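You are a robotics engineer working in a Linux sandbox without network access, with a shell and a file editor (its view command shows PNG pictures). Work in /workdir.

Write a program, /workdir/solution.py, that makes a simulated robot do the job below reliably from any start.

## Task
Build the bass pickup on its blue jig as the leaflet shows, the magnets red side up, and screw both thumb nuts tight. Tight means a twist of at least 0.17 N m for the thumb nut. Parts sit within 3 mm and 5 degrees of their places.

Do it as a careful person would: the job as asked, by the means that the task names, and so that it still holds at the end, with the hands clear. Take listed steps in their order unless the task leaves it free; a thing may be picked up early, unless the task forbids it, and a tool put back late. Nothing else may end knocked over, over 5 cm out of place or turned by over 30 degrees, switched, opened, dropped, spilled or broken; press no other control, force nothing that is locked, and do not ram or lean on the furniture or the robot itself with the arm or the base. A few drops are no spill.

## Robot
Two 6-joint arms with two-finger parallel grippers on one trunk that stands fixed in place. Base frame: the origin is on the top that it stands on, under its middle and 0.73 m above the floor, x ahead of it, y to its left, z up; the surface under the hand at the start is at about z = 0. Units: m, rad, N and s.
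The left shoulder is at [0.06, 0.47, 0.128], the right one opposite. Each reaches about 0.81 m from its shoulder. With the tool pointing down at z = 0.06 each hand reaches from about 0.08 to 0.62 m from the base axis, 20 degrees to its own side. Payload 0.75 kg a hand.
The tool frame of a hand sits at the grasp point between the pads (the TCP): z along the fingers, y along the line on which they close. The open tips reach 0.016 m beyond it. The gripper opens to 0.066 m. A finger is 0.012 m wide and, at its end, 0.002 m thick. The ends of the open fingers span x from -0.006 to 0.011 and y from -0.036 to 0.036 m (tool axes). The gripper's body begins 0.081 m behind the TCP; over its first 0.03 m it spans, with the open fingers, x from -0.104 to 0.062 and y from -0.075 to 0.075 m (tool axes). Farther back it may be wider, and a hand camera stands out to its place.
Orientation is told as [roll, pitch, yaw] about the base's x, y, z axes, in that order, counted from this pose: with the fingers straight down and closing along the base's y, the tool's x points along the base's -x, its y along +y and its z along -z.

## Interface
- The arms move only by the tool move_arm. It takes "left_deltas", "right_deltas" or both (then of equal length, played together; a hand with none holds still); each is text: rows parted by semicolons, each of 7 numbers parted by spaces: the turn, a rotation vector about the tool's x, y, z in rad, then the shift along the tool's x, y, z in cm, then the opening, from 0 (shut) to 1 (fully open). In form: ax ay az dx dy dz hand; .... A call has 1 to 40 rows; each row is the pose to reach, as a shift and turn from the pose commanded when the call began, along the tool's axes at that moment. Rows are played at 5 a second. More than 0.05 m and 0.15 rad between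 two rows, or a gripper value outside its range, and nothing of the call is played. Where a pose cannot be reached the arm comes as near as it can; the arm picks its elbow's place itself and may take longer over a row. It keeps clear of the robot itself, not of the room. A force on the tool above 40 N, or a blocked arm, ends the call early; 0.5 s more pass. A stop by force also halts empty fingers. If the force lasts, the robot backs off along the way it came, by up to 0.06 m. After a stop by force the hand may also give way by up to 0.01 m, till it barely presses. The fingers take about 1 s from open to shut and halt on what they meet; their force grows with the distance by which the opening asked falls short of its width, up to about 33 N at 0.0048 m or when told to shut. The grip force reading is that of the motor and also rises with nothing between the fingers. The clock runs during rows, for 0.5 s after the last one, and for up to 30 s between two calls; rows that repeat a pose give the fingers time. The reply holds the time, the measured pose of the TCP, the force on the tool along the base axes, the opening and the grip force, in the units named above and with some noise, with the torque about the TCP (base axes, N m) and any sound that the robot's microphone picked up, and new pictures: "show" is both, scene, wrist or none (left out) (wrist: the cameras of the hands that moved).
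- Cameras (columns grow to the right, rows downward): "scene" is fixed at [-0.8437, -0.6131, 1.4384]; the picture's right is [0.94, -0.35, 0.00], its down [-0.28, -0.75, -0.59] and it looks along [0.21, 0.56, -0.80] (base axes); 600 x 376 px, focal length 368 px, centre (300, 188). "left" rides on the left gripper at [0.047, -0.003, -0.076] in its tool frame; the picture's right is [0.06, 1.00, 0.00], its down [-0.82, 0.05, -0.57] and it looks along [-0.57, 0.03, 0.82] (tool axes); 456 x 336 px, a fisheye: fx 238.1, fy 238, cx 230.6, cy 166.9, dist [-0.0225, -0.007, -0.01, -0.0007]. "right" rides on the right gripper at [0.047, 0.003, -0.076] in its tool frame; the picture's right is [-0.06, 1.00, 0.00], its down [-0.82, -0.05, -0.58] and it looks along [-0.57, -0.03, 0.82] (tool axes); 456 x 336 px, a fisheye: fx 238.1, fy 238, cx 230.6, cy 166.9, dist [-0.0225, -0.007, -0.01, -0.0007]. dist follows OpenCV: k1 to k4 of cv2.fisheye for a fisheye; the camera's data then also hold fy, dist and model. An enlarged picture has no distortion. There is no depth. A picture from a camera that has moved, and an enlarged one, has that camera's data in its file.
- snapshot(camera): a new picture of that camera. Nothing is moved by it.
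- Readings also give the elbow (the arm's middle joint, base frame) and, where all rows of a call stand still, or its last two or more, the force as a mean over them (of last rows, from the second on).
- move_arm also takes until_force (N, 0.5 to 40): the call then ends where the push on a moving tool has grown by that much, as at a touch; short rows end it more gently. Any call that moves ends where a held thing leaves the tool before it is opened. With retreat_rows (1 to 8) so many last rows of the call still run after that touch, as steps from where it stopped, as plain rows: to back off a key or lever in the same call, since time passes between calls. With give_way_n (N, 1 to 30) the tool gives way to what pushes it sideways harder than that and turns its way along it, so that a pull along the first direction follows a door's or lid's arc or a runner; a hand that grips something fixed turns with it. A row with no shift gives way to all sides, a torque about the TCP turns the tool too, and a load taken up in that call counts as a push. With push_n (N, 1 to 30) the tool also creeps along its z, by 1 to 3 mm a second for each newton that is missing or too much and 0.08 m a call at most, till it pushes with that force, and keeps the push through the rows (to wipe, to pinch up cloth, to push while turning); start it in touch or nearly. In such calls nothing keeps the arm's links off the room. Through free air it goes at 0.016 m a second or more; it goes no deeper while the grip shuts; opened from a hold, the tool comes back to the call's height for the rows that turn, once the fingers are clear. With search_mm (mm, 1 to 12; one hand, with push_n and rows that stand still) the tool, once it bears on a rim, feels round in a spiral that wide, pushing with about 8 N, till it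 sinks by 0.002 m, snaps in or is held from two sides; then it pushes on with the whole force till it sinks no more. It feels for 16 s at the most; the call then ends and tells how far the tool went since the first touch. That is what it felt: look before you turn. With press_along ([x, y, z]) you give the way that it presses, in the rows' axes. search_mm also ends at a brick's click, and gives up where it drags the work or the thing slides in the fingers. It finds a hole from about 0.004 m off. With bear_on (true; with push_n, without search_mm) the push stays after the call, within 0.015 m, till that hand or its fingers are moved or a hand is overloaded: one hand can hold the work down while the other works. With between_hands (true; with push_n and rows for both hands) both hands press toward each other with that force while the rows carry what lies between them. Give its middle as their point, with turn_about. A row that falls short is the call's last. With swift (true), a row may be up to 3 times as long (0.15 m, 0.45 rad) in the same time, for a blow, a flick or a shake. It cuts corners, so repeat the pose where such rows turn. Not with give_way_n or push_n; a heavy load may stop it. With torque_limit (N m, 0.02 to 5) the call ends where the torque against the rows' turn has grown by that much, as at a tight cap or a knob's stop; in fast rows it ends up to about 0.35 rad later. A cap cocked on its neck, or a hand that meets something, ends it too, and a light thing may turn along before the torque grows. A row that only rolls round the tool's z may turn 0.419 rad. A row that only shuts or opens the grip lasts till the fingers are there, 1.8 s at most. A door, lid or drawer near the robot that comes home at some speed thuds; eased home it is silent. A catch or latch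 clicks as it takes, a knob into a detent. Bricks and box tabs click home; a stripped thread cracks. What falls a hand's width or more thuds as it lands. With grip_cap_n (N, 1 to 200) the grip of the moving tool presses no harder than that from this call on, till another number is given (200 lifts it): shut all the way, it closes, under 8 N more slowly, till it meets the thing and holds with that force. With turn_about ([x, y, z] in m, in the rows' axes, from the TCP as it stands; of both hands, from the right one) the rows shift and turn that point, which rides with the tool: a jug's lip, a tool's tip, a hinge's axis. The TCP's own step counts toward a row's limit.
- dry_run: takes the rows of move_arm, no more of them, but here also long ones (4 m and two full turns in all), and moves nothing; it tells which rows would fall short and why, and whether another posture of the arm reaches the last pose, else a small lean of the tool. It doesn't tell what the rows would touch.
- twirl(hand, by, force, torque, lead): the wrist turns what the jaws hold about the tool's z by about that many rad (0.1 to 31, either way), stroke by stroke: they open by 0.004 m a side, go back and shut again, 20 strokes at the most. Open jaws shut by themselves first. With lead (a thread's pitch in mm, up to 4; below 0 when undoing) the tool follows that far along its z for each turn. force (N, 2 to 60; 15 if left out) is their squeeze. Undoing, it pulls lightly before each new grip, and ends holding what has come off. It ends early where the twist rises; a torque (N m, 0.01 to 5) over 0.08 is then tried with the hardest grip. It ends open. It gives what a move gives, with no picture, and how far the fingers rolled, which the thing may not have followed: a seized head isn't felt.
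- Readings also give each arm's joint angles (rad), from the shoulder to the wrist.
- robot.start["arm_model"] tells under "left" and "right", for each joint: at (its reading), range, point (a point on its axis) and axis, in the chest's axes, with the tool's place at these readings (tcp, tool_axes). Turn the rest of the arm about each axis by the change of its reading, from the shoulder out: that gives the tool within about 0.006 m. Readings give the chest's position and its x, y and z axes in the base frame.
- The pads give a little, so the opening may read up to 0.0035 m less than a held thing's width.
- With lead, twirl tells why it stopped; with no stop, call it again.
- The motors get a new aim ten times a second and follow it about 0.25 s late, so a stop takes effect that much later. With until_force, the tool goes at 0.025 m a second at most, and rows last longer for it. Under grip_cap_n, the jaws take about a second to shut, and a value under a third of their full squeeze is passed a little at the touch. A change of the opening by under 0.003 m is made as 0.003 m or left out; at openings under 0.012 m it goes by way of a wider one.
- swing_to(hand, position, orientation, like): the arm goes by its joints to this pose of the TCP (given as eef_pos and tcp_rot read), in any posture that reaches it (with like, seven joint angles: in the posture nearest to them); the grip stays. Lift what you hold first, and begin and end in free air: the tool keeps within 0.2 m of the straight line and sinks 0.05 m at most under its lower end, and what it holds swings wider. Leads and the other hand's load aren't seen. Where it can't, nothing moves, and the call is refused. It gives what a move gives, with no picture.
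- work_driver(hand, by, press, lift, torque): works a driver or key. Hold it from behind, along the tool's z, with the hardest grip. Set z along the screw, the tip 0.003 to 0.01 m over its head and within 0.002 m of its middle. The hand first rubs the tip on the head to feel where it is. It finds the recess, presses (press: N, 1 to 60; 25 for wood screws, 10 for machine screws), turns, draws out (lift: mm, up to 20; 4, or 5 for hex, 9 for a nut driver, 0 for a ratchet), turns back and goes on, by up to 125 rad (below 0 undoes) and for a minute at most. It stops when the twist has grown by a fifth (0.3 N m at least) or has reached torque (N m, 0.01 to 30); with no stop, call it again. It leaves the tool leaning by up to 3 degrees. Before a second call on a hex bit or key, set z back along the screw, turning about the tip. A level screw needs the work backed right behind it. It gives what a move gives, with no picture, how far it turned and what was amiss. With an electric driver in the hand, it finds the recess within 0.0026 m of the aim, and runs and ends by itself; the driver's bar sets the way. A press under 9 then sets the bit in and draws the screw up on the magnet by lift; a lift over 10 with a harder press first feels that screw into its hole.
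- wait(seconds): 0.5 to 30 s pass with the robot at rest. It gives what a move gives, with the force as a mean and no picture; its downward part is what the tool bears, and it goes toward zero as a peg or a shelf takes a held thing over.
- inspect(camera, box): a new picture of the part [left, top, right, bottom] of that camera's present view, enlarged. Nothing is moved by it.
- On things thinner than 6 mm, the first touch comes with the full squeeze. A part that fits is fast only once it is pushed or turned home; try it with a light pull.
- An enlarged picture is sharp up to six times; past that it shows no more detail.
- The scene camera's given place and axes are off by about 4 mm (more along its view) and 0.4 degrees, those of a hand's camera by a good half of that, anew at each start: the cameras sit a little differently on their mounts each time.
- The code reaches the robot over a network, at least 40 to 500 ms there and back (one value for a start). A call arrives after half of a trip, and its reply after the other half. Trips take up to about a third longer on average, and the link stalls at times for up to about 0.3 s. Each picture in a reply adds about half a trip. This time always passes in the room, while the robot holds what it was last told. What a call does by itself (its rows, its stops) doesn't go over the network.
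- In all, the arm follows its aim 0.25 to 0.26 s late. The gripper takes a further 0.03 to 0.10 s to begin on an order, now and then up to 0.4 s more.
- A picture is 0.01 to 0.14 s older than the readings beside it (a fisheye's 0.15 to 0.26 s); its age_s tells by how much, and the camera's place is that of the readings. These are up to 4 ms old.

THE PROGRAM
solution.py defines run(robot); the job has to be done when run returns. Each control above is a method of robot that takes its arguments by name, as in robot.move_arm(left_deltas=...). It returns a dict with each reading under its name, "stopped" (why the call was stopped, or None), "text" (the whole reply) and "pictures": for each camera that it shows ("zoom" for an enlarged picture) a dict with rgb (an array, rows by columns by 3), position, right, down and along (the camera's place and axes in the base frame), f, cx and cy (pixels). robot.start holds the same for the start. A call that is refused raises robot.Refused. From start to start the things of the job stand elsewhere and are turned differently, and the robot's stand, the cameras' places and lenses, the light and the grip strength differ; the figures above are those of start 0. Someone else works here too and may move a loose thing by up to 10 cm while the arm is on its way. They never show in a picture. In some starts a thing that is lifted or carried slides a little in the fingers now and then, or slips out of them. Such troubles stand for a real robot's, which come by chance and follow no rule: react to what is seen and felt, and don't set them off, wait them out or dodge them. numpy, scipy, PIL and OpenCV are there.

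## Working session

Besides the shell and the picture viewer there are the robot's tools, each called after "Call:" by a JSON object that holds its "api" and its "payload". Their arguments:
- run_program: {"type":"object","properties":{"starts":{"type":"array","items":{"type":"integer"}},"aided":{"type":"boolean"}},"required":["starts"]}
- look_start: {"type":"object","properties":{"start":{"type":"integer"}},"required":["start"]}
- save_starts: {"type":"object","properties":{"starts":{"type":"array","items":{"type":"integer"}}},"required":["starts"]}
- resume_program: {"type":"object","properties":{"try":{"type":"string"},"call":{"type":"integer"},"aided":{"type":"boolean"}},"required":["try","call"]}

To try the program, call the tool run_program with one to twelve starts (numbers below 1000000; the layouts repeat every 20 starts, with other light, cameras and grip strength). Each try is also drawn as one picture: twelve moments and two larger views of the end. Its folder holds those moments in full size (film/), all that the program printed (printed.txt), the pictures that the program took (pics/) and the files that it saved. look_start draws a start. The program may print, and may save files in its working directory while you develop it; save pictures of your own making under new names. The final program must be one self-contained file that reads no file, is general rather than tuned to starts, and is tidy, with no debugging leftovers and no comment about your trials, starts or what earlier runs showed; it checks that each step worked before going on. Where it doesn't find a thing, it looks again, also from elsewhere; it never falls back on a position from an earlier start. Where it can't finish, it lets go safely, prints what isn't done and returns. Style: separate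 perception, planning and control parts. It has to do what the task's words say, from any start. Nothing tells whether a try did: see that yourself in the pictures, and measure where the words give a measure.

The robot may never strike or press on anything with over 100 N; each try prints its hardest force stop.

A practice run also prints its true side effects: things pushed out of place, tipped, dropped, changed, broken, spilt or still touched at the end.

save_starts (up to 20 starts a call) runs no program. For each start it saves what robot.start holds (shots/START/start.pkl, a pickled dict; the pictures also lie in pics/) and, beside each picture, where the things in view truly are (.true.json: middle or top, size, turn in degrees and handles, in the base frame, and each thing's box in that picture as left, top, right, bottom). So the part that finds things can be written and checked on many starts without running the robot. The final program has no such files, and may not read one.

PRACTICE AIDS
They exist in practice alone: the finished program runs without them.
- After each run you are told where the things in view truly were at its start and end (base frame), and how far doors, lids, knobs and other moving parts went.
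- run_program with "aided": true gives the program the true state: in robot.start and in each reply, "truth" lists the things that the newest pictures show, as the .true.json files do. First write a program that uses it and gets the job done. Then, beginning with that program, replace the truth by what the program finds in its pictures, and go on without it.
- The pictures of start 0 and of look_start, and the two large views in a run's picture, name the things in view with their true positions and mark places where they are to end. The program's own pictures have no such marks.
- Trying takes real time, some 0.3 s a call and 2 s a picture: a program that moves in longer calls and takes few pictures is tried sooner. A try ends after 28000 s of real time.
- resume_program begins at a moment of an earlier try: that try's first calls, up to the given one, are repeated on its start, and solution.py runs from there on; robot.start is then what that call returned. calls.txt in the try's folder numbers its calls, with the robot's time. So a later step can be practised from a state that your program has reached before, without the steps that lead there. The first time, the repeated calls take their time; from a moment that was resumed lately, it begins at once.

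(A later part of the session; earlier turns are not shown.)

Call:
{"api": "run_program", "payload": {"starts": [111,112,113,114,115,116,117,118,119,120,121,122], "aided": false}}

```text
start 111: the program ran to its end; ended at 1154 s after 486 calls; force stops 0; side effects: none; picture: runs/028_start111/film.png
truly, at the start (base frame, m): baseplate middle [0.23, 0.24, 0.021], turned -90.0 degrees; spacer frame middle [0.315, 0.24, 0.024], turned -90.0 degrees; bar magnet middle [0.388, 0.275, 0.023], turned -90.0 degrees; bar magnet middle [0.388, 0.205, 0.023], turned -90.0 degrees; wound coil middle [0.416, -0.306, 0.021], turned -160.0 degrees; wound coil middle [0.497, -0.223, 0.021], turned 153.0 degrees; pole piece middle [0.442, -0.125, 0.025], turned -57.0 degrees; pole piece middle [0.477, 0.108, 0.025], turned 141.0 degrees; pole piece middle [0.143, -0.207, 0.013], turned 152.0 degrees; pole piece middle [0.217, -0.28, 0.025], turned 64.0 degrees; pole piece middle [0.433, 0.221, 0.025], turned 66.0 degrees; pole piece middle [0.178, -0.157, 0.025], turned 122.0 degrees; pole piece middle [0.185, -0.132, 0.025], turned -89.0 degrees; pole piece middle [0.385, -0.056, 0.025], turned 38.0 degrees; pickup cover middle [0.455, -0.033, 0.02], turned 91.0 degrees; thumb nut middle [0.151, 0.036, 0.013], turned 142.0 degrees
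truly, at the end (base frame, m): baseplate middle [0.32, 0.035, 0.041], turned -90.0 degrees; spacer frame middle [0.32, 0.035, 0.047], turned 90.0 degrees; bar magnet middle [0.32, 0.055, 0.046], turned -90.0 degrees; bar magnet middle [0.32, 0.016, 0.046], turned 90.0 degrees; wound coil middle [0.332, 0.036, 0.056], turned -90.0 degrees; wound coil middle [0.308, 0.036, 0.056], turned 90.0 degrees; pole piece middle [0.477, 0.108, 0.025], turned 141.0 degrees; pole piece middle [0.143, -0.207, 0.013], turned 152.0 degrees; pole piece middle [0.217, -0.28, 0.025], turned 64.0 degrees; pole piece middle [0.433, 0.221, 0.025], turned 66.0 degrees; pole piece middle [0.178, -0.157, 0.025], turned 122.0 degrees; pole piece middle [0.185, -0.132, 0.025], turned -89.0 degrees; pole piece middle [0.385, -0.056, 0.025], turned 38.0 degrees; pickup cover middle [0.455, -0.033, 0.02], turned 91.0 degrees; thumb nut middle [0.151, 0.036, 0.013], turned 142.0 degrees; thumb nut middle [0.212, -0.075, 0.025], turned -96.0 degrees
Not finished: the wound coil did not go in. Not built in: wound coil, pole piece, pole piece, pole piece, pole piece, pole piece, pole piece, pole piece, pole piece, pickup cover, thumb nut, thumb nut.

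start 112: the program ran to its end; ended at 634 s after 277 calls; force stops 0; side effects: none; picture: runs/028_start112/film.png
truly, at the start (base frame, m): baseplate middle [0.23, 0.29, 0.021], turned -90.0 degrees; spacer frame middle [0.315, 0.29, 0.024], turned -90.0 degrees; bar magnet middle [0.388, 0.325, 0.023], turned -90.0 degrees; bar magnet middle [0.388, 0.255, 0.023], turned -90.0 degrees; wound coil middle [0.218, -0.12, 0.025], turned -90.0 degrees; wound coil middle [0.274, -0.12, 0.025], turned -90.0 degrees; pole piece middle [0.455, 0.16, 0.025], turned 138.0 degrees; pole piece middle [0.48, -0.037, 0.025], turned 128.0 degrees; pole piece middle [0.271, -0.211, 0.025], turned -121.0 degrees; pole piece middle [0.179, -0.201, 0.025], turned 141.0 degrees; pole piece middle [0.415, -0.218, 0.025], turned 98.0 degrees; pole piece middle [0.484, 0.08, 0.025], turned -89.0 degrees; pole piece middle [0.419, 0.005, 0.025], turned -64.0 degrees; pole piece middle [0.462, 0.02, 0.025], turned 96.0 degrees; pickup cover middle [0.474, -0.216, 0.02], turned -81.0 degrees; thumb nut middle [0.153, -0.014, 0.013], turned 12.0 degrees
truly, at the end (base frame, m): baseplate middle [0.264, 0.21, 0.026], turned -108.0 degrees; spacer frame middle [0.315, 0.29, 0.024], turned -90.0 degrees; bar magnet middle [0.388, 0.325, 0.023], turned -90.0 degrees; bar magnet middle [0.388, 0.255, 0.023], turned -90.0 degrees; wound coil middle [0.218, -0.12, 0.025], turned -90.0 degrees; wound coil middle [0.274, -0.12, 0.025], turned -90.0 degrees; pole piece middle [0.455, 0.16, 0.025], turned 138.0 degrees; pole piece middle [0.271, -0.211, 0.025], turned -121.0 degrees; pole piece middle [0.179, -0.201, 0.025], turned 141.0 degrees; pole piece middle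 [0.415, -0.218, 0.025], turned 98.0 degrees; pole piece middle [0.484, 0.08, 0.025], turned -89.0 degrees; pickup cover middle [0.474, -0.216, 0.02], turned -81.0 degrees; thumb nut middle [0.153, -0.014, 0.013], turned 12.0 degrees; thumb nut middle [0.235, 0.101, 0.025], turned 85.0 degrees; teal t-shirt middle [0.29, -0.406, 0.035], its own corners (two of the hem, then the upper outer ends) [[0.285, -0.487, 0.002], [0.267, -0.411, 0.001], [0.388, -0.39, 0.001], [0.217, -0.467, 0.003]], the middle of its top edge [0.343, -0.314, 0.002], 17% lying open; yellow plug middle [0.284, -0.596, 0.006], turned -15.0 degrees
Not finished: the baseplate did not go in. Not built in: baseplate, spacer frame, bar magnet, bar magnet, wound coil, wound coil, pole piece, pole piece, pole piece, pole piece, pole piece, pole piece, pole piece, pole piece, pickup cover, thumb nut, thumb nut.

start 113: the program ran to its end; ended at 1442 s after 829 calls; force stops 0; side effects: none; picture: runs/028_start113/film.png
truly, at the start (base frame, m): baseplate middle [0.23, 0.24, 0.021], turned -90.0 degrees; spacer frame middle [0.315, 0.24, 0.024], turned -90.0 degrees; bar magnet middle [0.388, 0.275, 0.023], turned -90.0 degrees; bar magnet middle [0.388, 0.205, 0.023], turned -90.0 degrees; wound coil middle [0.15, 0.164, 0.011], turned 100.0 degrees; wound coil middle [0.274, -0.17, 0.025], turned -90.0 degrees; pole piece middle [0.417, -0.228, 0.025], turned 7.0 degrees; pole piece middle [0.422, -0.179, 0.025], turned 35.0 degrees; pole piece middle [0.299, -0.267, 0.025], turned 127.0 degrees; pole piece middle [0.223, -0.216, 0.025], turned 140.0 degrees; pole piece middle [0.485, -0.027, 0.025], turned -76.0 degrees; pole piece middle [0.407, -0.3, 0.025],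 turned -35.0 degrees; pole piece middle [0.484, -0.148, 0.025], turned 165.0 degrees; pole piece middle [0.463, -0.261, 0.025], turned -23.0 degrees; pickup cover middle [0.408, 0.038, 0.02], turned -90.0 degrees; thumb nut middle [0.171, 0.072, 0.025], turned -20.0 degrees
truly, at the end (base frame, m): baseplate middle [0.32, 0.035, 0.041], turned -90.0 degrees; spacer frame middle [0.32, 0.036, 0.046], turned -90.0 degrees; bar magnet middle [0.32, 0.055, 0.046], turned -90.0 degrees; bar magnet middle [0.32, 0.016, 0.046], turned 90.0 degrees; wound coil middle [0.331, 0.035, 0.056], turned -90.0 degrees; wound coil middle [0.308, 0.035, 0.056], turned -90.0 degrees; pole piece middle [0.309, 0.045, 0.055], turned 103.0 degrees; pole piece middle [0.332, 0.025, 0.055], turned -169.0 degrees; pole piece middle [0.308, 0.064, 0.055], turned -101.0 degrees; pole piece middle [0.331, 0.063, 0.055], turned -56.0 degrees; pole piece middle [0.331, 0.045, 0.055], turned 161.0 degrees; pole piece middle [0.309, 0.007, 0.055], turned 40.0 degrees; pole piece middle [0.308, 0.026, 0.055], turned 79.0 degrees; pickup cover middle [0.32, 0.034, 0.059], turned -90.0 degrees; thumb nut middle [0.32, 0.095, 0.066], turned -51.0 degrees; thumb nut middle [0.32, -0.025, 0.066], turned 176.0 degrees

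start 114: the program ran to its end; ended at 1476 s after 864 calls; force stops 0; side effects: none; picture: runs/028_start114/film.png
truly, at the start (base frame, m): baseplate middle [0.23, 0.29, 0.021], turned -90.0 degrees; spacer frame middle [0.315, 0.29, 0.024], turned -90.0 degrees; bar magnet middle [0.388, 0.325, 0.023], turned -90.0 degrees; bar magnet middle [0.388, 0.255, 0.023], turned -90.0 degrees; wound coil middle [0.442, -0.054, 0.021], turned 78.0 degrees; wound coil middle [0.446, -0.239, 0.021], turned -91.0 degrees; pole piece middle [0.384, 0.023, 0.025], turned 17.0 degrees; pole piece middle [0.421, -0.174, 0.025], turned -26.0 degrees; pole piece middle [0.219, -0.206, 0.025], turned -40.0 degrees; pole piece middle [0.176, -0.152, 0.025], turned -18.0 degrees; pole piece middle [0.257, -0.041, 0.025], turned 29.0 degrees; pole piece middle [0.418, -0.14, 0.025], turned -84.0 degrees; pole piece middle [0.305, -0.023, 0.025], turned -48.0 degrees; pole piece middle [0.306, -0.109, 0.025], turned -43.0 degrees; pickup cover middle [0.436, 0.153, 0.02], turned -85.0 degrees; thumb nut middle [0.138, 0.177, 0.013], turned -63.0 degrees
truly, at the end (base frame, m): baseplate middle [0.32, 0.085, 0.041], turned 90.0 degrees; spacer frame middle [0.32, 0.086, 0.046], turned 90.0 degrees; bar magnet middle [0.32, 0.105, 0.046], turned -90.0 degrees; bar magnet middle [0.32, 0.066, 0.046], turned 90.0 degrees; wound coil middle [0.332, 0.085, 0.056], turned 90.0 degrees; wound coil middle [0.309, 0.085, 0.056], turned -90.0 degrees; pole piece middle [0.309, 0.076, 0.055], turned -14.0 degrees; pole piece middle [0.309, 0.057, 0.055], turned -169.0 degrees; pole piece middle [0.308, 0.114, 0.055], turned 123.0 degrees; pole piece middle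 [0.331, 0.113, 0.055], turned -34.0 degrees; pole piece middle [0.331, 0.094, 0.055], turned -124.0 degrees; pole piece middle [0.331, 0.056, 0.055], turned 63.0 degrees; pole piece middle [0.308, 0.095, 0.055], turned 56.0 degrees; pole piece middle [0.331, 0.075, 0.055], turned 78.0 degrees; pickup cover middle [0.32, 0.084, 0.059], turned 90.0 degrees; thumb nut middle [0.32, 0.025, 0.066], turned 78.0 degrees

start 115: the program ran to its end; ended at 1361 s after 795 calls; force stops 0; side effects: none; picture: runs/028_start115/film.png
truly, at the start (base frame, m): baseplate middle [0.23, 0.24, 0.021], turned -90.0 degrees; spacer frame middle [0.315, 0.24, 0.024], turned -90.0 degrees; bar magnet middle [0.388, 0.275, 0.023], turned -90.0 degrees; bar magnet middle [0.388, 0.205, 0.023], turned -90.0 degrees; wound coil middle [0.262, -0.094, 0.021], turned -177.0 degrees; wound coil middle [0.274, -0.17, 0.025], turned -90.0 degrees; pole piece middle [0.221, -0.17, 0.025], turned 178.0 degrees; pole piece middle [0.18, -0.165, 0.025], turned -33.0 degrees; pole piece middle [0.294, -0.256, 0.025], turned -89.0 degrees; pole piece middle [0.213, -0.224, 0.025], turned 129.0 degrees; pole piece middle [0.382, 0.156, 0.025], turned -140.0 degrees; pole piece middle [0.377, -0.076, 0.025], turned 11.0 degrees; pole piece middle [0.472, -0.153, 0.025], turned -121.0 degrees; pole piece middle [0.183, -0.193, 0.025], turned -172.0 degrees; pickup cover middle [0.449, 0.137, 0.02], turned 76.0 degrees; thumb nut middle [0.133, 0.048, 0.013], turned -59.0 degrees
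truly, at the end (base frame, m): baseplate middle [0.32, 0.035, 0.041], turned -90.0 degrees; spacer frame middle [0.32, 0.036, 0.046], turned 90.0 degrees; bar magnet middle [0.32, 0.016, 0.046], turned 90.0 degrees; bar magnet middle [0.32, 0.055, 0.046], turned -90.0 degrees; wound coil middle [0.331, 0.035, 0.056], turned 90.0 degrees; wound coil middle [0.308, 0.035, 0.056], turned 90.0 degrees; pole piece middle [0.308, 0.045, 0.055], turned -79.0 degrees; pole piece middle [0.331, 0.064, 0.055], turned 169.0 degrees; pole piece middle [0.331, 0.026, 0.055], turned 9.0 degrees; pole piece middle [0.331, 0.045, 0.055], turned 34.0 degrees; pole piece middle [0.331, 0.007, 0.055], turned -56.0 degrees; pole piece middle [0.308, 0.026, 0.055], turned 146.0 degrees; pole piece middle [0.308, 0.007, 0.055], turned -79.0 degrees; pole piece middle [0.308, 0.064, 0.055], turned -169.0 degrees; pickup cover middle [0.319, 0.034, 0.059], turned -90.0 degrees; thumb nut middle [0.32, -0.025, 0.066], turned 112.0 degrees

start 116: the program ran to its end; ended at 1526 s after 813 calls; force stops 0; side effects: none; picture: runs/028_start116/film.png
truly, at the start (base frame, m): baseplate middle [0.23, 0.24, 0.021], turned -90.0 degrees; spacer frame middle [0.315, 0.24, 0.024], turned -90.0 degrees; bar magnet middle [0.388, 0.275, 0.023], turned -90.0 degrees; bar magnet middle [0.388, 0.205, 0.023], turned -90.0 degrees; wound coil middle [0.288, -0.181, 0.024], turned -77.0 degrees; wound coil middle [0.141, -0.136, 0.009], turned -99.0 degrees; pole piece middle [0.44, 0.171, 0.025], turned 12.0 degrees; pole piece middle [0.436, -0.086, 0.025], turned -78.0 degrees; pole piece middle [0.238, -0.249, 0.025], turned 131.0 degrees; pole piece middle [0.278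, -0.272, 0.025], turned 112.0 degrees; pole piece middle [0.382, 0.141, 0.025], turned -151.0 degrees; pole piece middle [0.467, 0.134, 0.025], turned 11.0 degrees; pole piece middle [0.36, -0.313, 0.025], turned -47.0 degrees; pole piece middle [0.404, -0.277, 0.025], turned -126.0 degrees; pickup cover middle [0.443, 0.022, 0.02], turned 76.0 degrees; thumb nut middle [0.156, 0.126, 0.013], turned -61.0 degrees
truly, at the end (base frame, m): baseplate middle [0.32, 0.035, 0.041], turned -90.0 degrees; spacer frame middle [0.32, 0.036, 0.046], turned 90.0 degrees; bar magnet middle [0.32, 0.055, 0.046], turned -90.0 degrees; bar magnet middle [0.32, 0.016, 0.046], turned 90.0 degrees; wound coil middle [0.308, 0.035, 0.056], turned 90.0 degrees; wound coil middle [0.331, 0.035, 0.056], turned 90.0 degrees; pole piece middle [0.331, 0.007, 0.055], turned 34.0 degrees; pole piece middle [0.332, 0.064, 0.055], turned 56.0 degrees; pole piece middle [0.308, 0.064, 0.055], turned 146.0 degrees; pole piece middle [0.308, 0.045, 0.055], turned 78.0 degrees; pole piece middle [0.308, 0.007, 0.055], turned 32.0 degrees; pole piece middle [0.331, 0.045, 0.055], turned -144.0 degrees; pole piece middle [0.331, 0.026, 0.055], turned -56.0 degrees; pickup cover middle [0.32, 0.034, 0.059], turned -90.0 degrees; thumb nut middle [0.32, 0.095, 0.066], turned 100.0 degrees; thumb nut middle [0.32, -0.025, 0.066], turned -48.0 degrees

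start 117: the program ran to its end; ended at 1402 s after 798 calls; force stops 0; side effects: none; picture: runs/028_start117/film.png
truly, at the start (base frame, m): baseplate middle [0.23, 0.24, 0.021], turned -90.0 degrees; spacer frame middle [0.315, 0.24, 0.024], turned -90.0 degrees; bar magnet middle [0.388, 0.275, 0.023], turned -90.0 degrees; bar magnet middle [0.388, 0.205, 0.023], turned -90.0 degrees; wound coil middle [0.253, -0.179, 0.021], turned -90.0 degrees; wound coil middle [0.458, -0.315, 0.021], turned -7.0 degrees; pole piece middle [0.294, -0.171, 0.025], turned -65.0 degrees; pole piece middle [0.432, -0.096, 0.025], turned -101.0 degrees; pole piece middle [0.249, -0.247, 0.025], turned -150.0 degrees; pole piece middle [0.202, -0.237, 0.025], turned -15.0 degrees; pole piece middle [0.447, -0.172, 0.025], turned -37.0 degrees; pole piece middle [0.428, -0.251, 0.025], turned -38.0 degrees; pole piece middle [0.434, -0.058, 0.025], turned -63.0 degrees; pole piece middle [0.267, -0.073, 0.025], turned 53.0 degrees; pickup cover middle [0.463, 0.082, 0.02], turned 85.0 degrees; thumb nut middle [0.122, 0.09, 0.013], turned 170.0 degrees
truly, at the end (base frame, m): baseplate middle [0.32, 0.035, 0.041], turned -90.0 degrees; spacer frame middle [0.32, 0.036, 0.046], turned 90.0 degrees; bar magnet middle [0.32, 0.016, 0.046], turned 90.0 degrees; bar magnet middle [0.32, 0.055, 0.046], turned -90.0 degrees; wound coil middle [0.331, 0.035, 0.056], turned 90.0 degrees; wound coil middle [0.308, 0.035, 0.056], turned 90.0 degrees; pole piece middle [0.308, 0.044, 0.055], turned 34.0 degrees; pole piece middle [0.308, 0.025, 0.055], turned -65.0 degrees; pole piece middle [0.308, 0.063, 0.055], turned -11.0 degrees; pole piece middle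 [0.308, 0.006, 0.055], turned 11.0 degrees; pole piece middle [0.331, 0.025, 0.055], turned 169.0 degrees; pole piece middle [0.331, 0.044, 0.055], turned -34.0 degrees; pickup cover middle [0.32, 0.034, 0.059], turned -90.0 degrees; thumb nut middle [0.32, 0.095, 0.066], turned 62.0 degrees; thumb nut middle [0.32, -0.025, 0.066], turned -154.0 degrees; teal t-shirt middle [0.29, -0.456, 0.035], its own corners (two of the hem, then the upper outer ends) [[0.285, -0.537, 0.002], [0.267, -0.461, 0.001], [0.388, -0.44, 0.001], [0.217, -0.517, 0.003]], the middle of its top edge [0.343, -0.364, 0.002], 17% lying open

start 118: the program ran to its end; ended at 1419 s after 777 calls; force stops 0; side effects: none; picture: runs/028_start118/film.png
truly, at the start (base frame, m): baseplate middle [0.23, 0.24, 0.021], turned -90.0 degrees; spacer frame middle [0.315, 0.24, 0.024], turned -90.0 degrees; bar magnet middle [0.388, 0.275, 0.023], turned -90.0 degrees; bar magnet middle [0.388, 0.205, 0.023], turned -90.0 degrees; wound coil middle [0.184, -0.139, 0.019], turned -60.0 degrees; wound coil middle [0.274, -0.17, 0.025], turned -90.0 degrees; pole piece middle [0.353, -0.322, 0.025], turned -154.0 degrees; pole piece middle [0.273, 0.151, 0.025], turned 93.0 degrees; pole piece middle [0.149, -0.227, 0.013], turned -95.0 degrees; pole piece middle [0.262, -0.267, 0.025], turned 124.0 degrees; pole piece middle [0.391, -0.274, 0.025], turned -70.0 degrees; pole piece middle [0.41, -0.309, 0.025], turned -131.0 degrees; pole piece middle [0.434, -0.076, 0.025], turned 51.0 degrees; pickup cover middle [0.454, 0.215, 0.02], turned 84.0 degrees; thumb nut middle [0.182, 0.027, 0.025], turned 9.0 degrees; thumb nut middle [0.225, 0.038, 0.025], turned -111.0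 degrees
truly, at the end (base frame, m): baseplate middle [0.32, 0.035, 0.041], turned 90.0 degrees; spacer frame middle [0.32, 0.035, 0.046], turned 90.0 degrees; bar magnet middle [0.32, 0.055, 0.046], turned 90.0 degrees; bar magnet middle [0.319, 0.016, 0.046], turned 90.0 degrees; wound coil middle [0.331, 0.035, 0.056], turned -90.0 degrees; wound coil middle [0.308, 0.035, 0.056], turned 90.0 degrees; pole piece middle [0.308, 0.044, 0.055], turned 11.0 degrees; pole piece middle [0.331, 0.044, 0.055], turned -7.0 degrees; pole piece middle [0.308, 0.063, 0.055], turned -11.0 degrees; pole piece middle [0.331, 0.025, 0.055], turned 146.0 degrees; pole piece middle [0.308, 0.025, 0.055], turned 124.0 degrees; pole piece middle [0.307, 0.006, 0.055], turned -87.0 degrees; pole piece middle [0.331, 0.006, 0.055], turned 63.0 degrees; pickup cover middle [0.32, 0.034, 0.059], turned 90.0 degrees; thumb nut middle [0.32, 0.095, 0.066], turned 104.0 degrees; thumb nut middle [0.32, -0.025, 0.066], turned 65.0 degrees

start 119: the program ran to its end; ended at 749 s after 374 calls; force stops 0; side effects: none; picture: runs/028_start119/film.png
truly, at the start (base frame, m): baseplate middle [0.23, 0.24, 0.021], turned -90.0 degrees; spacer frame middle [0.315, 0.24, 0.024], turned -90.0 degrees; bar magnet middle [0.388, 0.275, 0.023], turned -90.0 degrees; bar magnet middle [0.388, 0.205, 0.023], turned -90.0 degrees; wound coil middle [0.395, -0.1, 0.026], turned 158.0 degrees; wound coil middle [0.465, -0.282, 0.021], turned 61.0 degrees; pole piece middle [0.472, 0.116, 0.025], turned 123.0 degrees; pole piece middle [0.428, -0.215, 0.025], turned -28.0 degrees; pole piece middle [0.21, -0.266, 0.025], turned 129.0 degrees; pole piece middle [0.276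, -0.292, 0.025], turned 126.0 degrees; pole piece middle [0.358, -0.274, 0.025], turned -147.0 degrees; pole piece middle [0.453, 0.156, 0.025], turned 93.0 degrees; pole piece middle [0.456, -0.145, 0.025], turned -15.0 degrees; pole piece middle [0.222, -0.139, 0.025], turned 147.0 degrees; pickup cover middle [0.428, 0.035, 0.02], turned -90.0 degrees; thumb nut middle [0.145, 0.138, 0.013], turned -119.0 degrees
truly, at the end (base frame, m): baseplate middle [0.32, 0.035, 0.041], turned -90.0 degrees; spacer frame middle [0.32, 0.035, 0.047], turned 90.0 degrees; bar magnet middle [0.319, 0.054, 0.046], turned -90.0 degrees; bar magnet middle [0.319, 0.016, 0.046], turned 90.0 degrees; wound coil middle [0.395, -0.1, 0.026], turned 158.0 degrees; wound coil middle [0.332, 0.035, 0.056], turned -90.0 degrees; pole piece middle [0.472, 0.116, 0.025], turned 123.0 degrees; pole piece middle [0.428, -0.215, 0.025], turned -28.0 degrees; pole piece middle [0.21, -0.266, 0.025], turned 129.0 degrees; pole piece middle [0.276, -0.292, 0.025], turned 126.0 degrees; pole piece middle [0.358, -0.274, 0.025], turned -147.0 degrees; pole piece middle [0.453, 0.156, 0.025], turned 93.0 degrees; pole piece middle [0.456, -0.145, 0.025], turned -15.0 degrees; pole piece middle [0.222, -0.139, 0.025], turned 147.0 degrees; pickup cover middle [0.428, 0.035, 0.02], turned -90.0 degrees; thumb nut middle [0.145, 0.138, 0.013], turned -119.0 degrees
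Not finished: the wound coil did not go in. Not built in: wound coil, pole piece, pole piece, pole piece, pole piece, pole piece, pole piece, pole piece, pole piece, pickup cover, thumb nut, thumb nut.

start 120: the program ran to its end; ended at 1652 s after 948 calls; force stops 0; side effects: none; picture: runs/028_start120/film.png
truly, at the start (base frame, m): baseplate middle [0.23, 0.24, 0.021], turned -90.0 degrees; spacer frame middle [0.315, 0.24, 0.024], turned -90.0 degrees; bar magnet middle [0.388, 0.275, 0.023], turned -90.0 degrees; bar magnet middle [0.388, 0.205, 0.023], turned -90.0 degrees; wound coil middle [0.166, -0.162, 0.015], turned -98.0 degrees; wound coil middle [0.429, -0.203, 0.021], turned -92.0 degrees; pole piece middle [0.384, -0.043, 0.025], turned 57.0 degrees; pole piece middle [0.465, -0.234, 0.025], turned -45.0 degrees; pole piece middle [0.234, -0.257, 0.025], turned 106.0 degrees; pole piece middle [0.316, -0.244, 0.025], turned 46.0 degrees; pole piece middle [0.438, -0.102, 0.025], turned -175.0 degrees; pole piece middle [0.431, -0.139, 0.025], turned 178.0 degrees; pole piece middle [0.219, -0.128, 0.025], turned -166.0 degrees; pole piece middle [0.379, -0.271, 0.025], turned -151.0 degrees; pickup cover middle [0.428, 0.035, 0.02], turned -90.0 degrees; thumb nut middle [0.132, -0.059, 0.013], turned -101.0 degrees
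truly, at the end (base frame, m): baseplate middle [0.316, 0.034, 0.041], turned -92.0 degrees; spacer frame middle [0.315, 0.034, 0.046], turned 88.0 degrees; bar magnet middle [0.316, 0.053, 0.046], turned -92.0 degrees; wound coil middle [0.327, 0.033, 0.056], turned 88.0 degrees; wound coil middle [0.303, 0.034, 0.056], turned -92.0 degrees; pole piece middle [0.302, 0.006, 0.055], turned 140.0 degrees; pole piece middle [0.304, 0.062, 0.055], turned -9.0 degrees; pole piece middle [0.327, 0.043, 0.055], turned 144.0 degrees; pole piece middle [0.325, 0.005, 0.055], turned 140.0 degrees; pole piece middle [0.328, 0.062, 0.055], turned 77.0 degrees; pole piece middle [0.304, 0.043, 0.055], turned 99.0 degrees; pickup cover middle [0.315, 0.032, 0.059], turned 88.0 degrees; thumb nut middle [0.313, -0.026, 0.066], turned 0.0 degrees; thumb nut middle [0.318, 0.093, 0.066], turned 46.0 degrees; teal t-shirt middle [0.29, -0.456, 0.035], its own corners (two of the hem, then the upper outer ends) [[0.285, -0.537, 0.002], [0.267, -0.461, 0.001], [0.388, -0.44, 0.001], [0.217, -0.517, 0.003]], the middle of its top edge [0.343, -0.364, 0.002], 17% lying open; yellow plug middle [0.284, -0.646, 0.006], turned -15.0 degrees

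start 121: the program ran to its end; ended at 1742 s after 890 calls; force stops 0; side effects: none; picture: runs/028_start121/film.png
truly, at the start (base frame, m): baseplate middle [0.23, 0.24, 0.021], turned -90.0 degrees; spacer frame middle [0.315, 0.24, 0.024], turned -90.0 degrees; bar magnet middle [0.388, 0.275, 0.023], turned -90.0 degrees; bar magnet middle [0.388, 0.205, 0.023], turned -90.0 degrees; wound coil middle [0.172, -0.109, 0.017], turned 161.0 degrees; wound coil middle [0.274, -0.17, 0.025], turned -90.0 degrees; pole piece middle [0.384, 0.105, 0.025], turned -54.0 degrees; pole piece middle [0.16, -0.163, 0.013], turned -49.0 degrees; pole piece middle [0.275, -0.247, 0.025], turned 171.0 degrees; pole piece middle [0.157, -0.238, 0.005], turned 88.0 degrees; pole piece middle [0.398, -0.28, 0.025], turned -69.0 degrees; pole piece middle [0.422, 0.108, 0.025], turned 178.0 degrees; pole piece middle [0.305, -0.165, 0.025], turned -85.0 degrees; pickup cover middle [0.443, -0.017, 0.02], turned 75.0 degrees; thumb nut middle [0.136, -0.02, 0.013], turned -67.0 degrees; thumb nut middle [0.119, 0.046, 0.013], turned 41.0 degrees
truly, at the end (base frame, m): baseplate middle [0.32, 0.035, 0.041], turned -90.0 degrees; spacer frame middle [0.32, 0.036, 0.046], turned -90.0 degrees; bar magnet middle [0.32, 0.016, 0.046], turned 90.0 degrees; bar magnet middle [0.32, 0.055, 0.046], turned 90.0 degrees; wound coil middle [0.331, 0.035, 0.056], turned 90.0 degrees; wound coil middle [0.308, 0.035, 0.056], turned 90.0 degrees; pole piece middle [0.331, 0.025, 0.055], turned -101.0 degrees; pole piece middle [0.308, 0.064, 0.055], turned -124.0 degrees; pole piece middle [0.331, 0.044, 0.055], turned -79.0 degrees; pole piece middle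 [0.308, 0.026, 0.055], turned -11.0 degrees; pole piece middle [0.331, 0.006, 0.055], turned 101.0 degrees; pole piece middle [0.308, 0.007, 0.055], turned -163.0 degrees; pole piece middle [0.308, 0.045, 0.055], turned -56.0 degrees; pickup cover middle [0.32, 0.034, 0.059], turned 90.0 degrees; thumb nut middle [0.32, -0.025, 0.066], turned 138.0 degrees; thumb nut middle [0.32, 0.095, 0.066], turned 78.0 degrees

start 122: the program ran to its end; ended at 1836 s after 930 calls; force stops 0; side effects: none; picture: runs/028_start122/film.png
truly, at the start (base frame, m): baseplate middle [0.23, 0.24, 0.021], turned -90.0 degrees; spacer frame middle [0.315, 0.24, 0.024], turned -90.0 degrees; bar magnet middle [0.388, 0.275, 0.023], turned -90.0 degrees; bar magnet middle [0.388, 0.205, 0.023], turned -90.0 degrees; wound coil middle [0.154, -0.126, 0.011], turned 98.0 degrees; wound coil middle [0.274, -0.17, 0.025], turned -90.0 degrees; pole piece middle [0.43, -0.237, 0.025], turned 38.0 degrees; pole piece middle [0.395, 0.006, 0.025], turned 110.0 degrees; pole piece middle [0.244, -0.21, 0.025], turned -23.0 degrees; pole piece middle [0.337, -0.29, 0.025], turned -120.0 degrees; pole piece middle [0.475, -0.249, 0.025], turned -26.0 degrees; pole piece middle [0.439, -0.105, 0.025], turned 106.0 degrees; pickup cover middle [0.375, 0.357, 0.02], turned -176.0 degrees; thumb nut middle [0.228, -0.027, 0.025], turned -38.0 degrees; thumb nut middle [0.2, 0.115, 0.025], turned 119.0 degrees; pickup jig middle [0.32, 0.035, 0.04], turned -90.0 degrees
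truly, at the end (base frame, m): baseplate middle [0.32, 0.035, 0.041], turned -90.0 degrees; spacer frame middle [0.32, 0.036, 0.046], turned 90.0 degrees; bar magnet middle [0.32, 0.016, 0.046], turned 90.0 degrees; bar magnet middle [0.32, 0.055, 0.046], turned -90.0 degrees; wound coil middle [0.332, 0.035, 0.056], turned -90.0 degrees; wound coil middle [0.308, 0.035, 0.056], turned 90.0 degrees; pole piece middle [0.332, 0.025, 0.055], turned -118.0 degrees; pole piece middle [0.332, 0.044, 0.055], turned -101.0 degrees; pole piece middle [0.332, 0.063, 0.055], turned 56.0 degrees; pole piece middle [0.308, 0.063, 0.055], turned 11.0 degrees; pole piece middle [0.308, 0.006, 0.055], turned -169.0 degrees; pickup cover middle [0.32, 0.034, 0.059], turned -90.0 degrees; thumb nut middle [0.32, -0.025, 0.066], turned 90.0 degrees; thumb nut middle [0.32, 0.095, 0.066], turned -73.0 degrees; teal t-shirt middle [0.29, -0.456, 0.035], its own corners (two of the hem, then the upper outer ends) [[0.285, -0.537, 0.002], [0.267, -0.461, 0.001], [0.388, -0.44, 0.001], [0.217, -0.517, 0.003]], the middle of its top edge [0.343, -0.364, 0.002], 17% lying open; yellow plug middle [0.284, -0.646, 0.006], turned -15.0 degrees
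Not finished: a thumb nut could not be shown to be tight. Not built in: nothing.
```

```bash
cd /workdir; ls runs/028_start119; ls runs/028_start119/pics | tail -30 | tr '\n' ' '; tail -70 runs/028_start119/calls.txt | cut -c1-150; cat runs/028_start119/printed.txt | tail -5 | cut -c1-300
```

```text
calls.txt
film
film.png
pics
printed.txt
solution.py
386_zoom.json 386_zoom.png 388_zoom.json 388_zoom.png 390_zoom.json 390_zoom.png 392_zoom.json 392_zoom.png 394_zoom.json 394_zoom.png 397_zoom.json 397_zoom.png 399_zoom.json 399_zoom.png 401_zoom.json 401_zoom.png 403_zoom.json 403_zoom.png 405_zoom.json 405_zoom.png 407_zoom.json 407_zoom.png 411_zoom.json 411_zoom.png 413_zoom.json 413_zoom.png 415_zoom.json 415_zoom.png 417_zoom.json 417_zoom.png 305 581.6 s move_arm
306 581.7 s inspect
307 585.5 s move_arm
308 585.6 s inspect
309 600.3 s move_arm
310 604.5 s move_arm
311 604.6 s inspect
312 608.2 s move_arm
313 608.4 s inspect
314 612.2 s move_arm
315 612.3 s inspect
316 616.1 s move_arm
317 616.2 s inspect
318 631.4 s move_arm
319 632.9 s move_arm
320 634.9 s move_arm
321 635.0 s inspect
322 637.2 s move_arm
323 637.3 s inspect
324 639.5 s move_arm
325 639.6 s inspect
326 641.9 s move_arm
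327 641.9 s inspect
328 646.8 s move_arm
329 648.7 s move_arm
330 648.8 s inspect
331 651.0 s move_arm
332 651.1 s inspect
333 653.3 s move_arm
334 653.4 s inspect
335 655.6 s move_arm
336 655.7 s inspect
337 661.2 s move_arm
338 662.8 s move_arm
339 664.8 s move_arm
340 664.9 s inspect
341 667.1 s move_arm
342 667.2 s inspect
343 669.4 s move_arm
344 669.5 s inspect
345 671.7 s move_arm
346 671.8 s inspect
347 674.0 s move_arm
348 674.1 s inspect
349 676.3 s move_arm
350 676.4 s inspect
351 681.2 s move_arm
352 683.4 s move_arm
353 683.5 s inspect
354 685.5 s move_arm
355 685.6 s inspect
356 688.0 s move_arm
357 688.1 s inspect
358 690.3 s move_arm
359 690.4 s inspect
360 692.6 s move_arm
361 692.7 s inspect
362 694.9 s move_arm
363 695.0 s inspect
364 718.3 s move_arm
365 722.8 s move_arm
366 722.9 s inspect
367 726.6 s move_arm
368 726.6 s inspect
369 730.5 s move_arm
370 730.6 s inspect
371 734.4 s move_arm
372 734.5 s inspect
373 747.2 s move_arm
374 748.8 s move_arm
Not finished: the wound coil did not go in. Not built in: wound coil, pole piece, pole piece, pole piece, pole piece, pole piece, pole piece, pole piece, pole piece, pickup cover, thumb nut, thumb nut.
```

View /workdir/runs/028_start119/film.png

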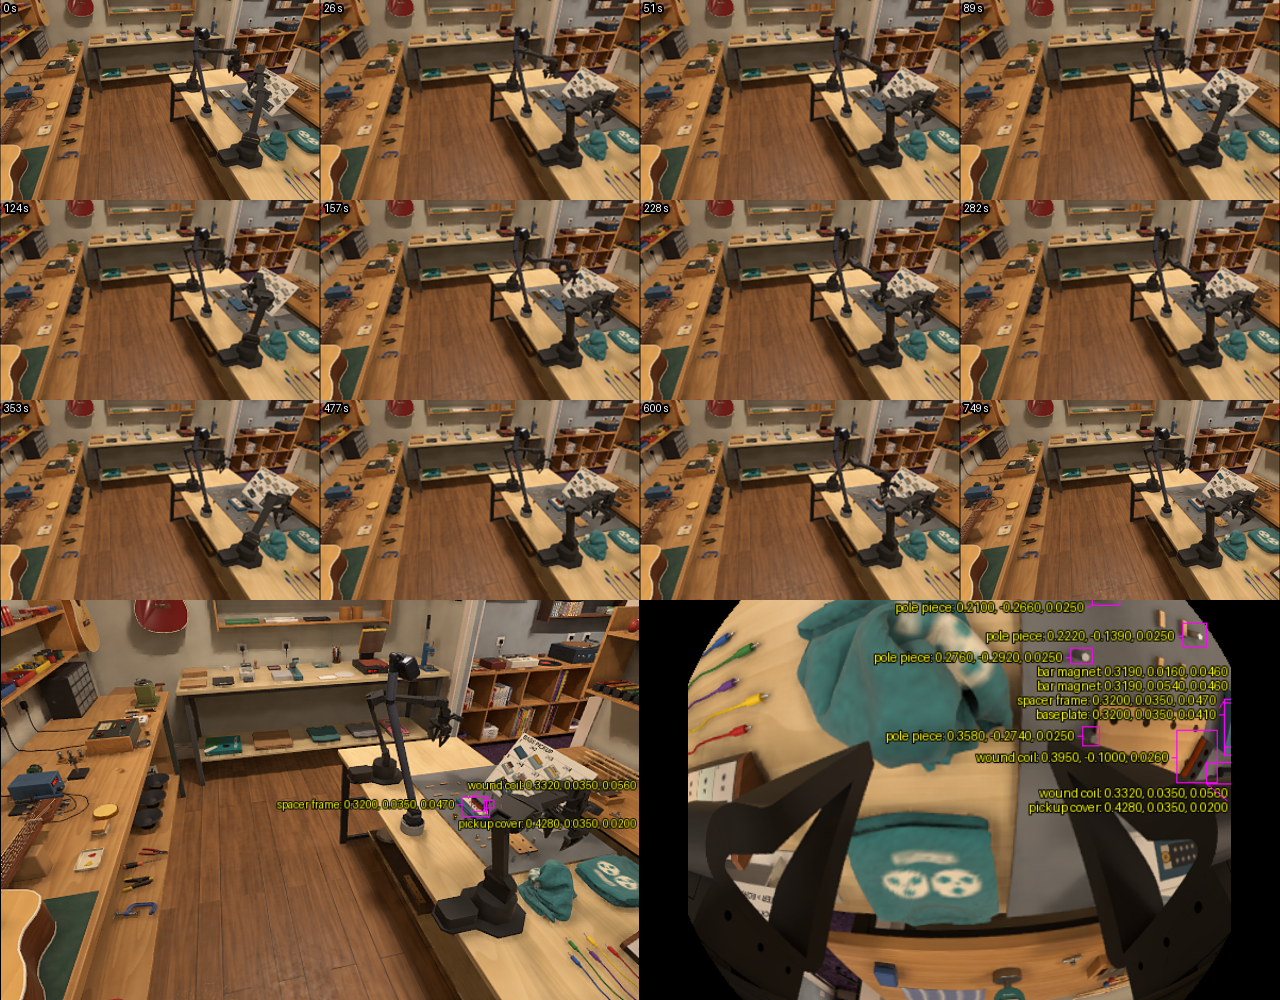

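```bash
cd /workdir; cat > /tmp/mm.py <<'EOF'
import sys,glob,cv2,numpy as np,os
run,lo,hi,out=sys.argv[1],int(sys.argv[2]),int(sys.argv[3]),sys.argv[4]; cols=int(sys.argv[5]); W=1600//cols; H=int(W*0.8)
fs=[f for f in sorted(glob.glob(f'/workdir/runs/{run}/pics/*.png')) if lo<=int(os.path.basename(f)[:3])<=hi]
t=[]
for f in fs:
    im=cv2.imread(f)[::-1,::-1]; s=min(W/im.shape[1],H/im.shape[0]); im=cv2.resize(im,None,fx=s,fy=s,interpolation=cv2.INTER_AREA)
    c=np.zeros((H,W,3),np.uint8); c[:min(H,im.shape[0]),:min(W,im.shape[1])]=im[:H,:W]; cv2.putText(c,os.path.basename(f)[:3],(2,14),0,0.5,(0,255,0),1); t.append(c)
while len(t)%cols: t.append(t[0]*0)
cv2.imwrite(out,np.vstack([np.hstack(t[i:i+cols]) for i in range(0,len(t),cols)])); print(len(fs))
EOF
mkdir -p view; python3 /tmp/mm.py 028_start119 195 999 view/a.png 10; python3 /tmp/mm.py 028_start111 215 999 view/b.png 12; python3 /tmp/mm.py 028_start112 90 999 view/c.png 10; cat runs/028_start119/pics/417_zoom.json; grep -n "MOVE wound\|NO PLAN" runs/026_start79/dev.txt | cut -c1-200; sed -n 1,12p runs/028_start119/calls.txt
```

```text
83
111
58
{"position": [0.3964, 0.0536, 0.1879], "right": [0.2111, -0.9774, 0.0134], "down": [-0.7924, -0.163, 0.5879], "along": [-0.5724, -0.1347, -0.8089], "f": 400.8, "cx": 229.5, "cy": 415.7, "age_s": 0.237}124:[196 406s] MOVE wound coil 4 [396.6 -97.4 26.6] (right seat cost 0.83 lean 9.00 9.00 open 36.00 drop 0.00 [333.1 40.1 70.9])
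143:[214 435s] MOVE wound coil 5 [466.4 -279.7 22.9] (right seat cost 1.66 lean 0.00 0.00 open 36.00 drop 3.15 [309.4 34.1 77.9])
1 3.4 s move_arm
2 5.3 s move_arm
3 5.4 s inspect
4 10.0 s move_arm
5 10.1 s inspect
6 13.9 s move_arm
7 14.0 s inspect
8 19.0 s move_arm
9 19.1 s inspect
10 23.0 s move_arm
11 23.1 s inspect
12 26.1 s move_arm
```

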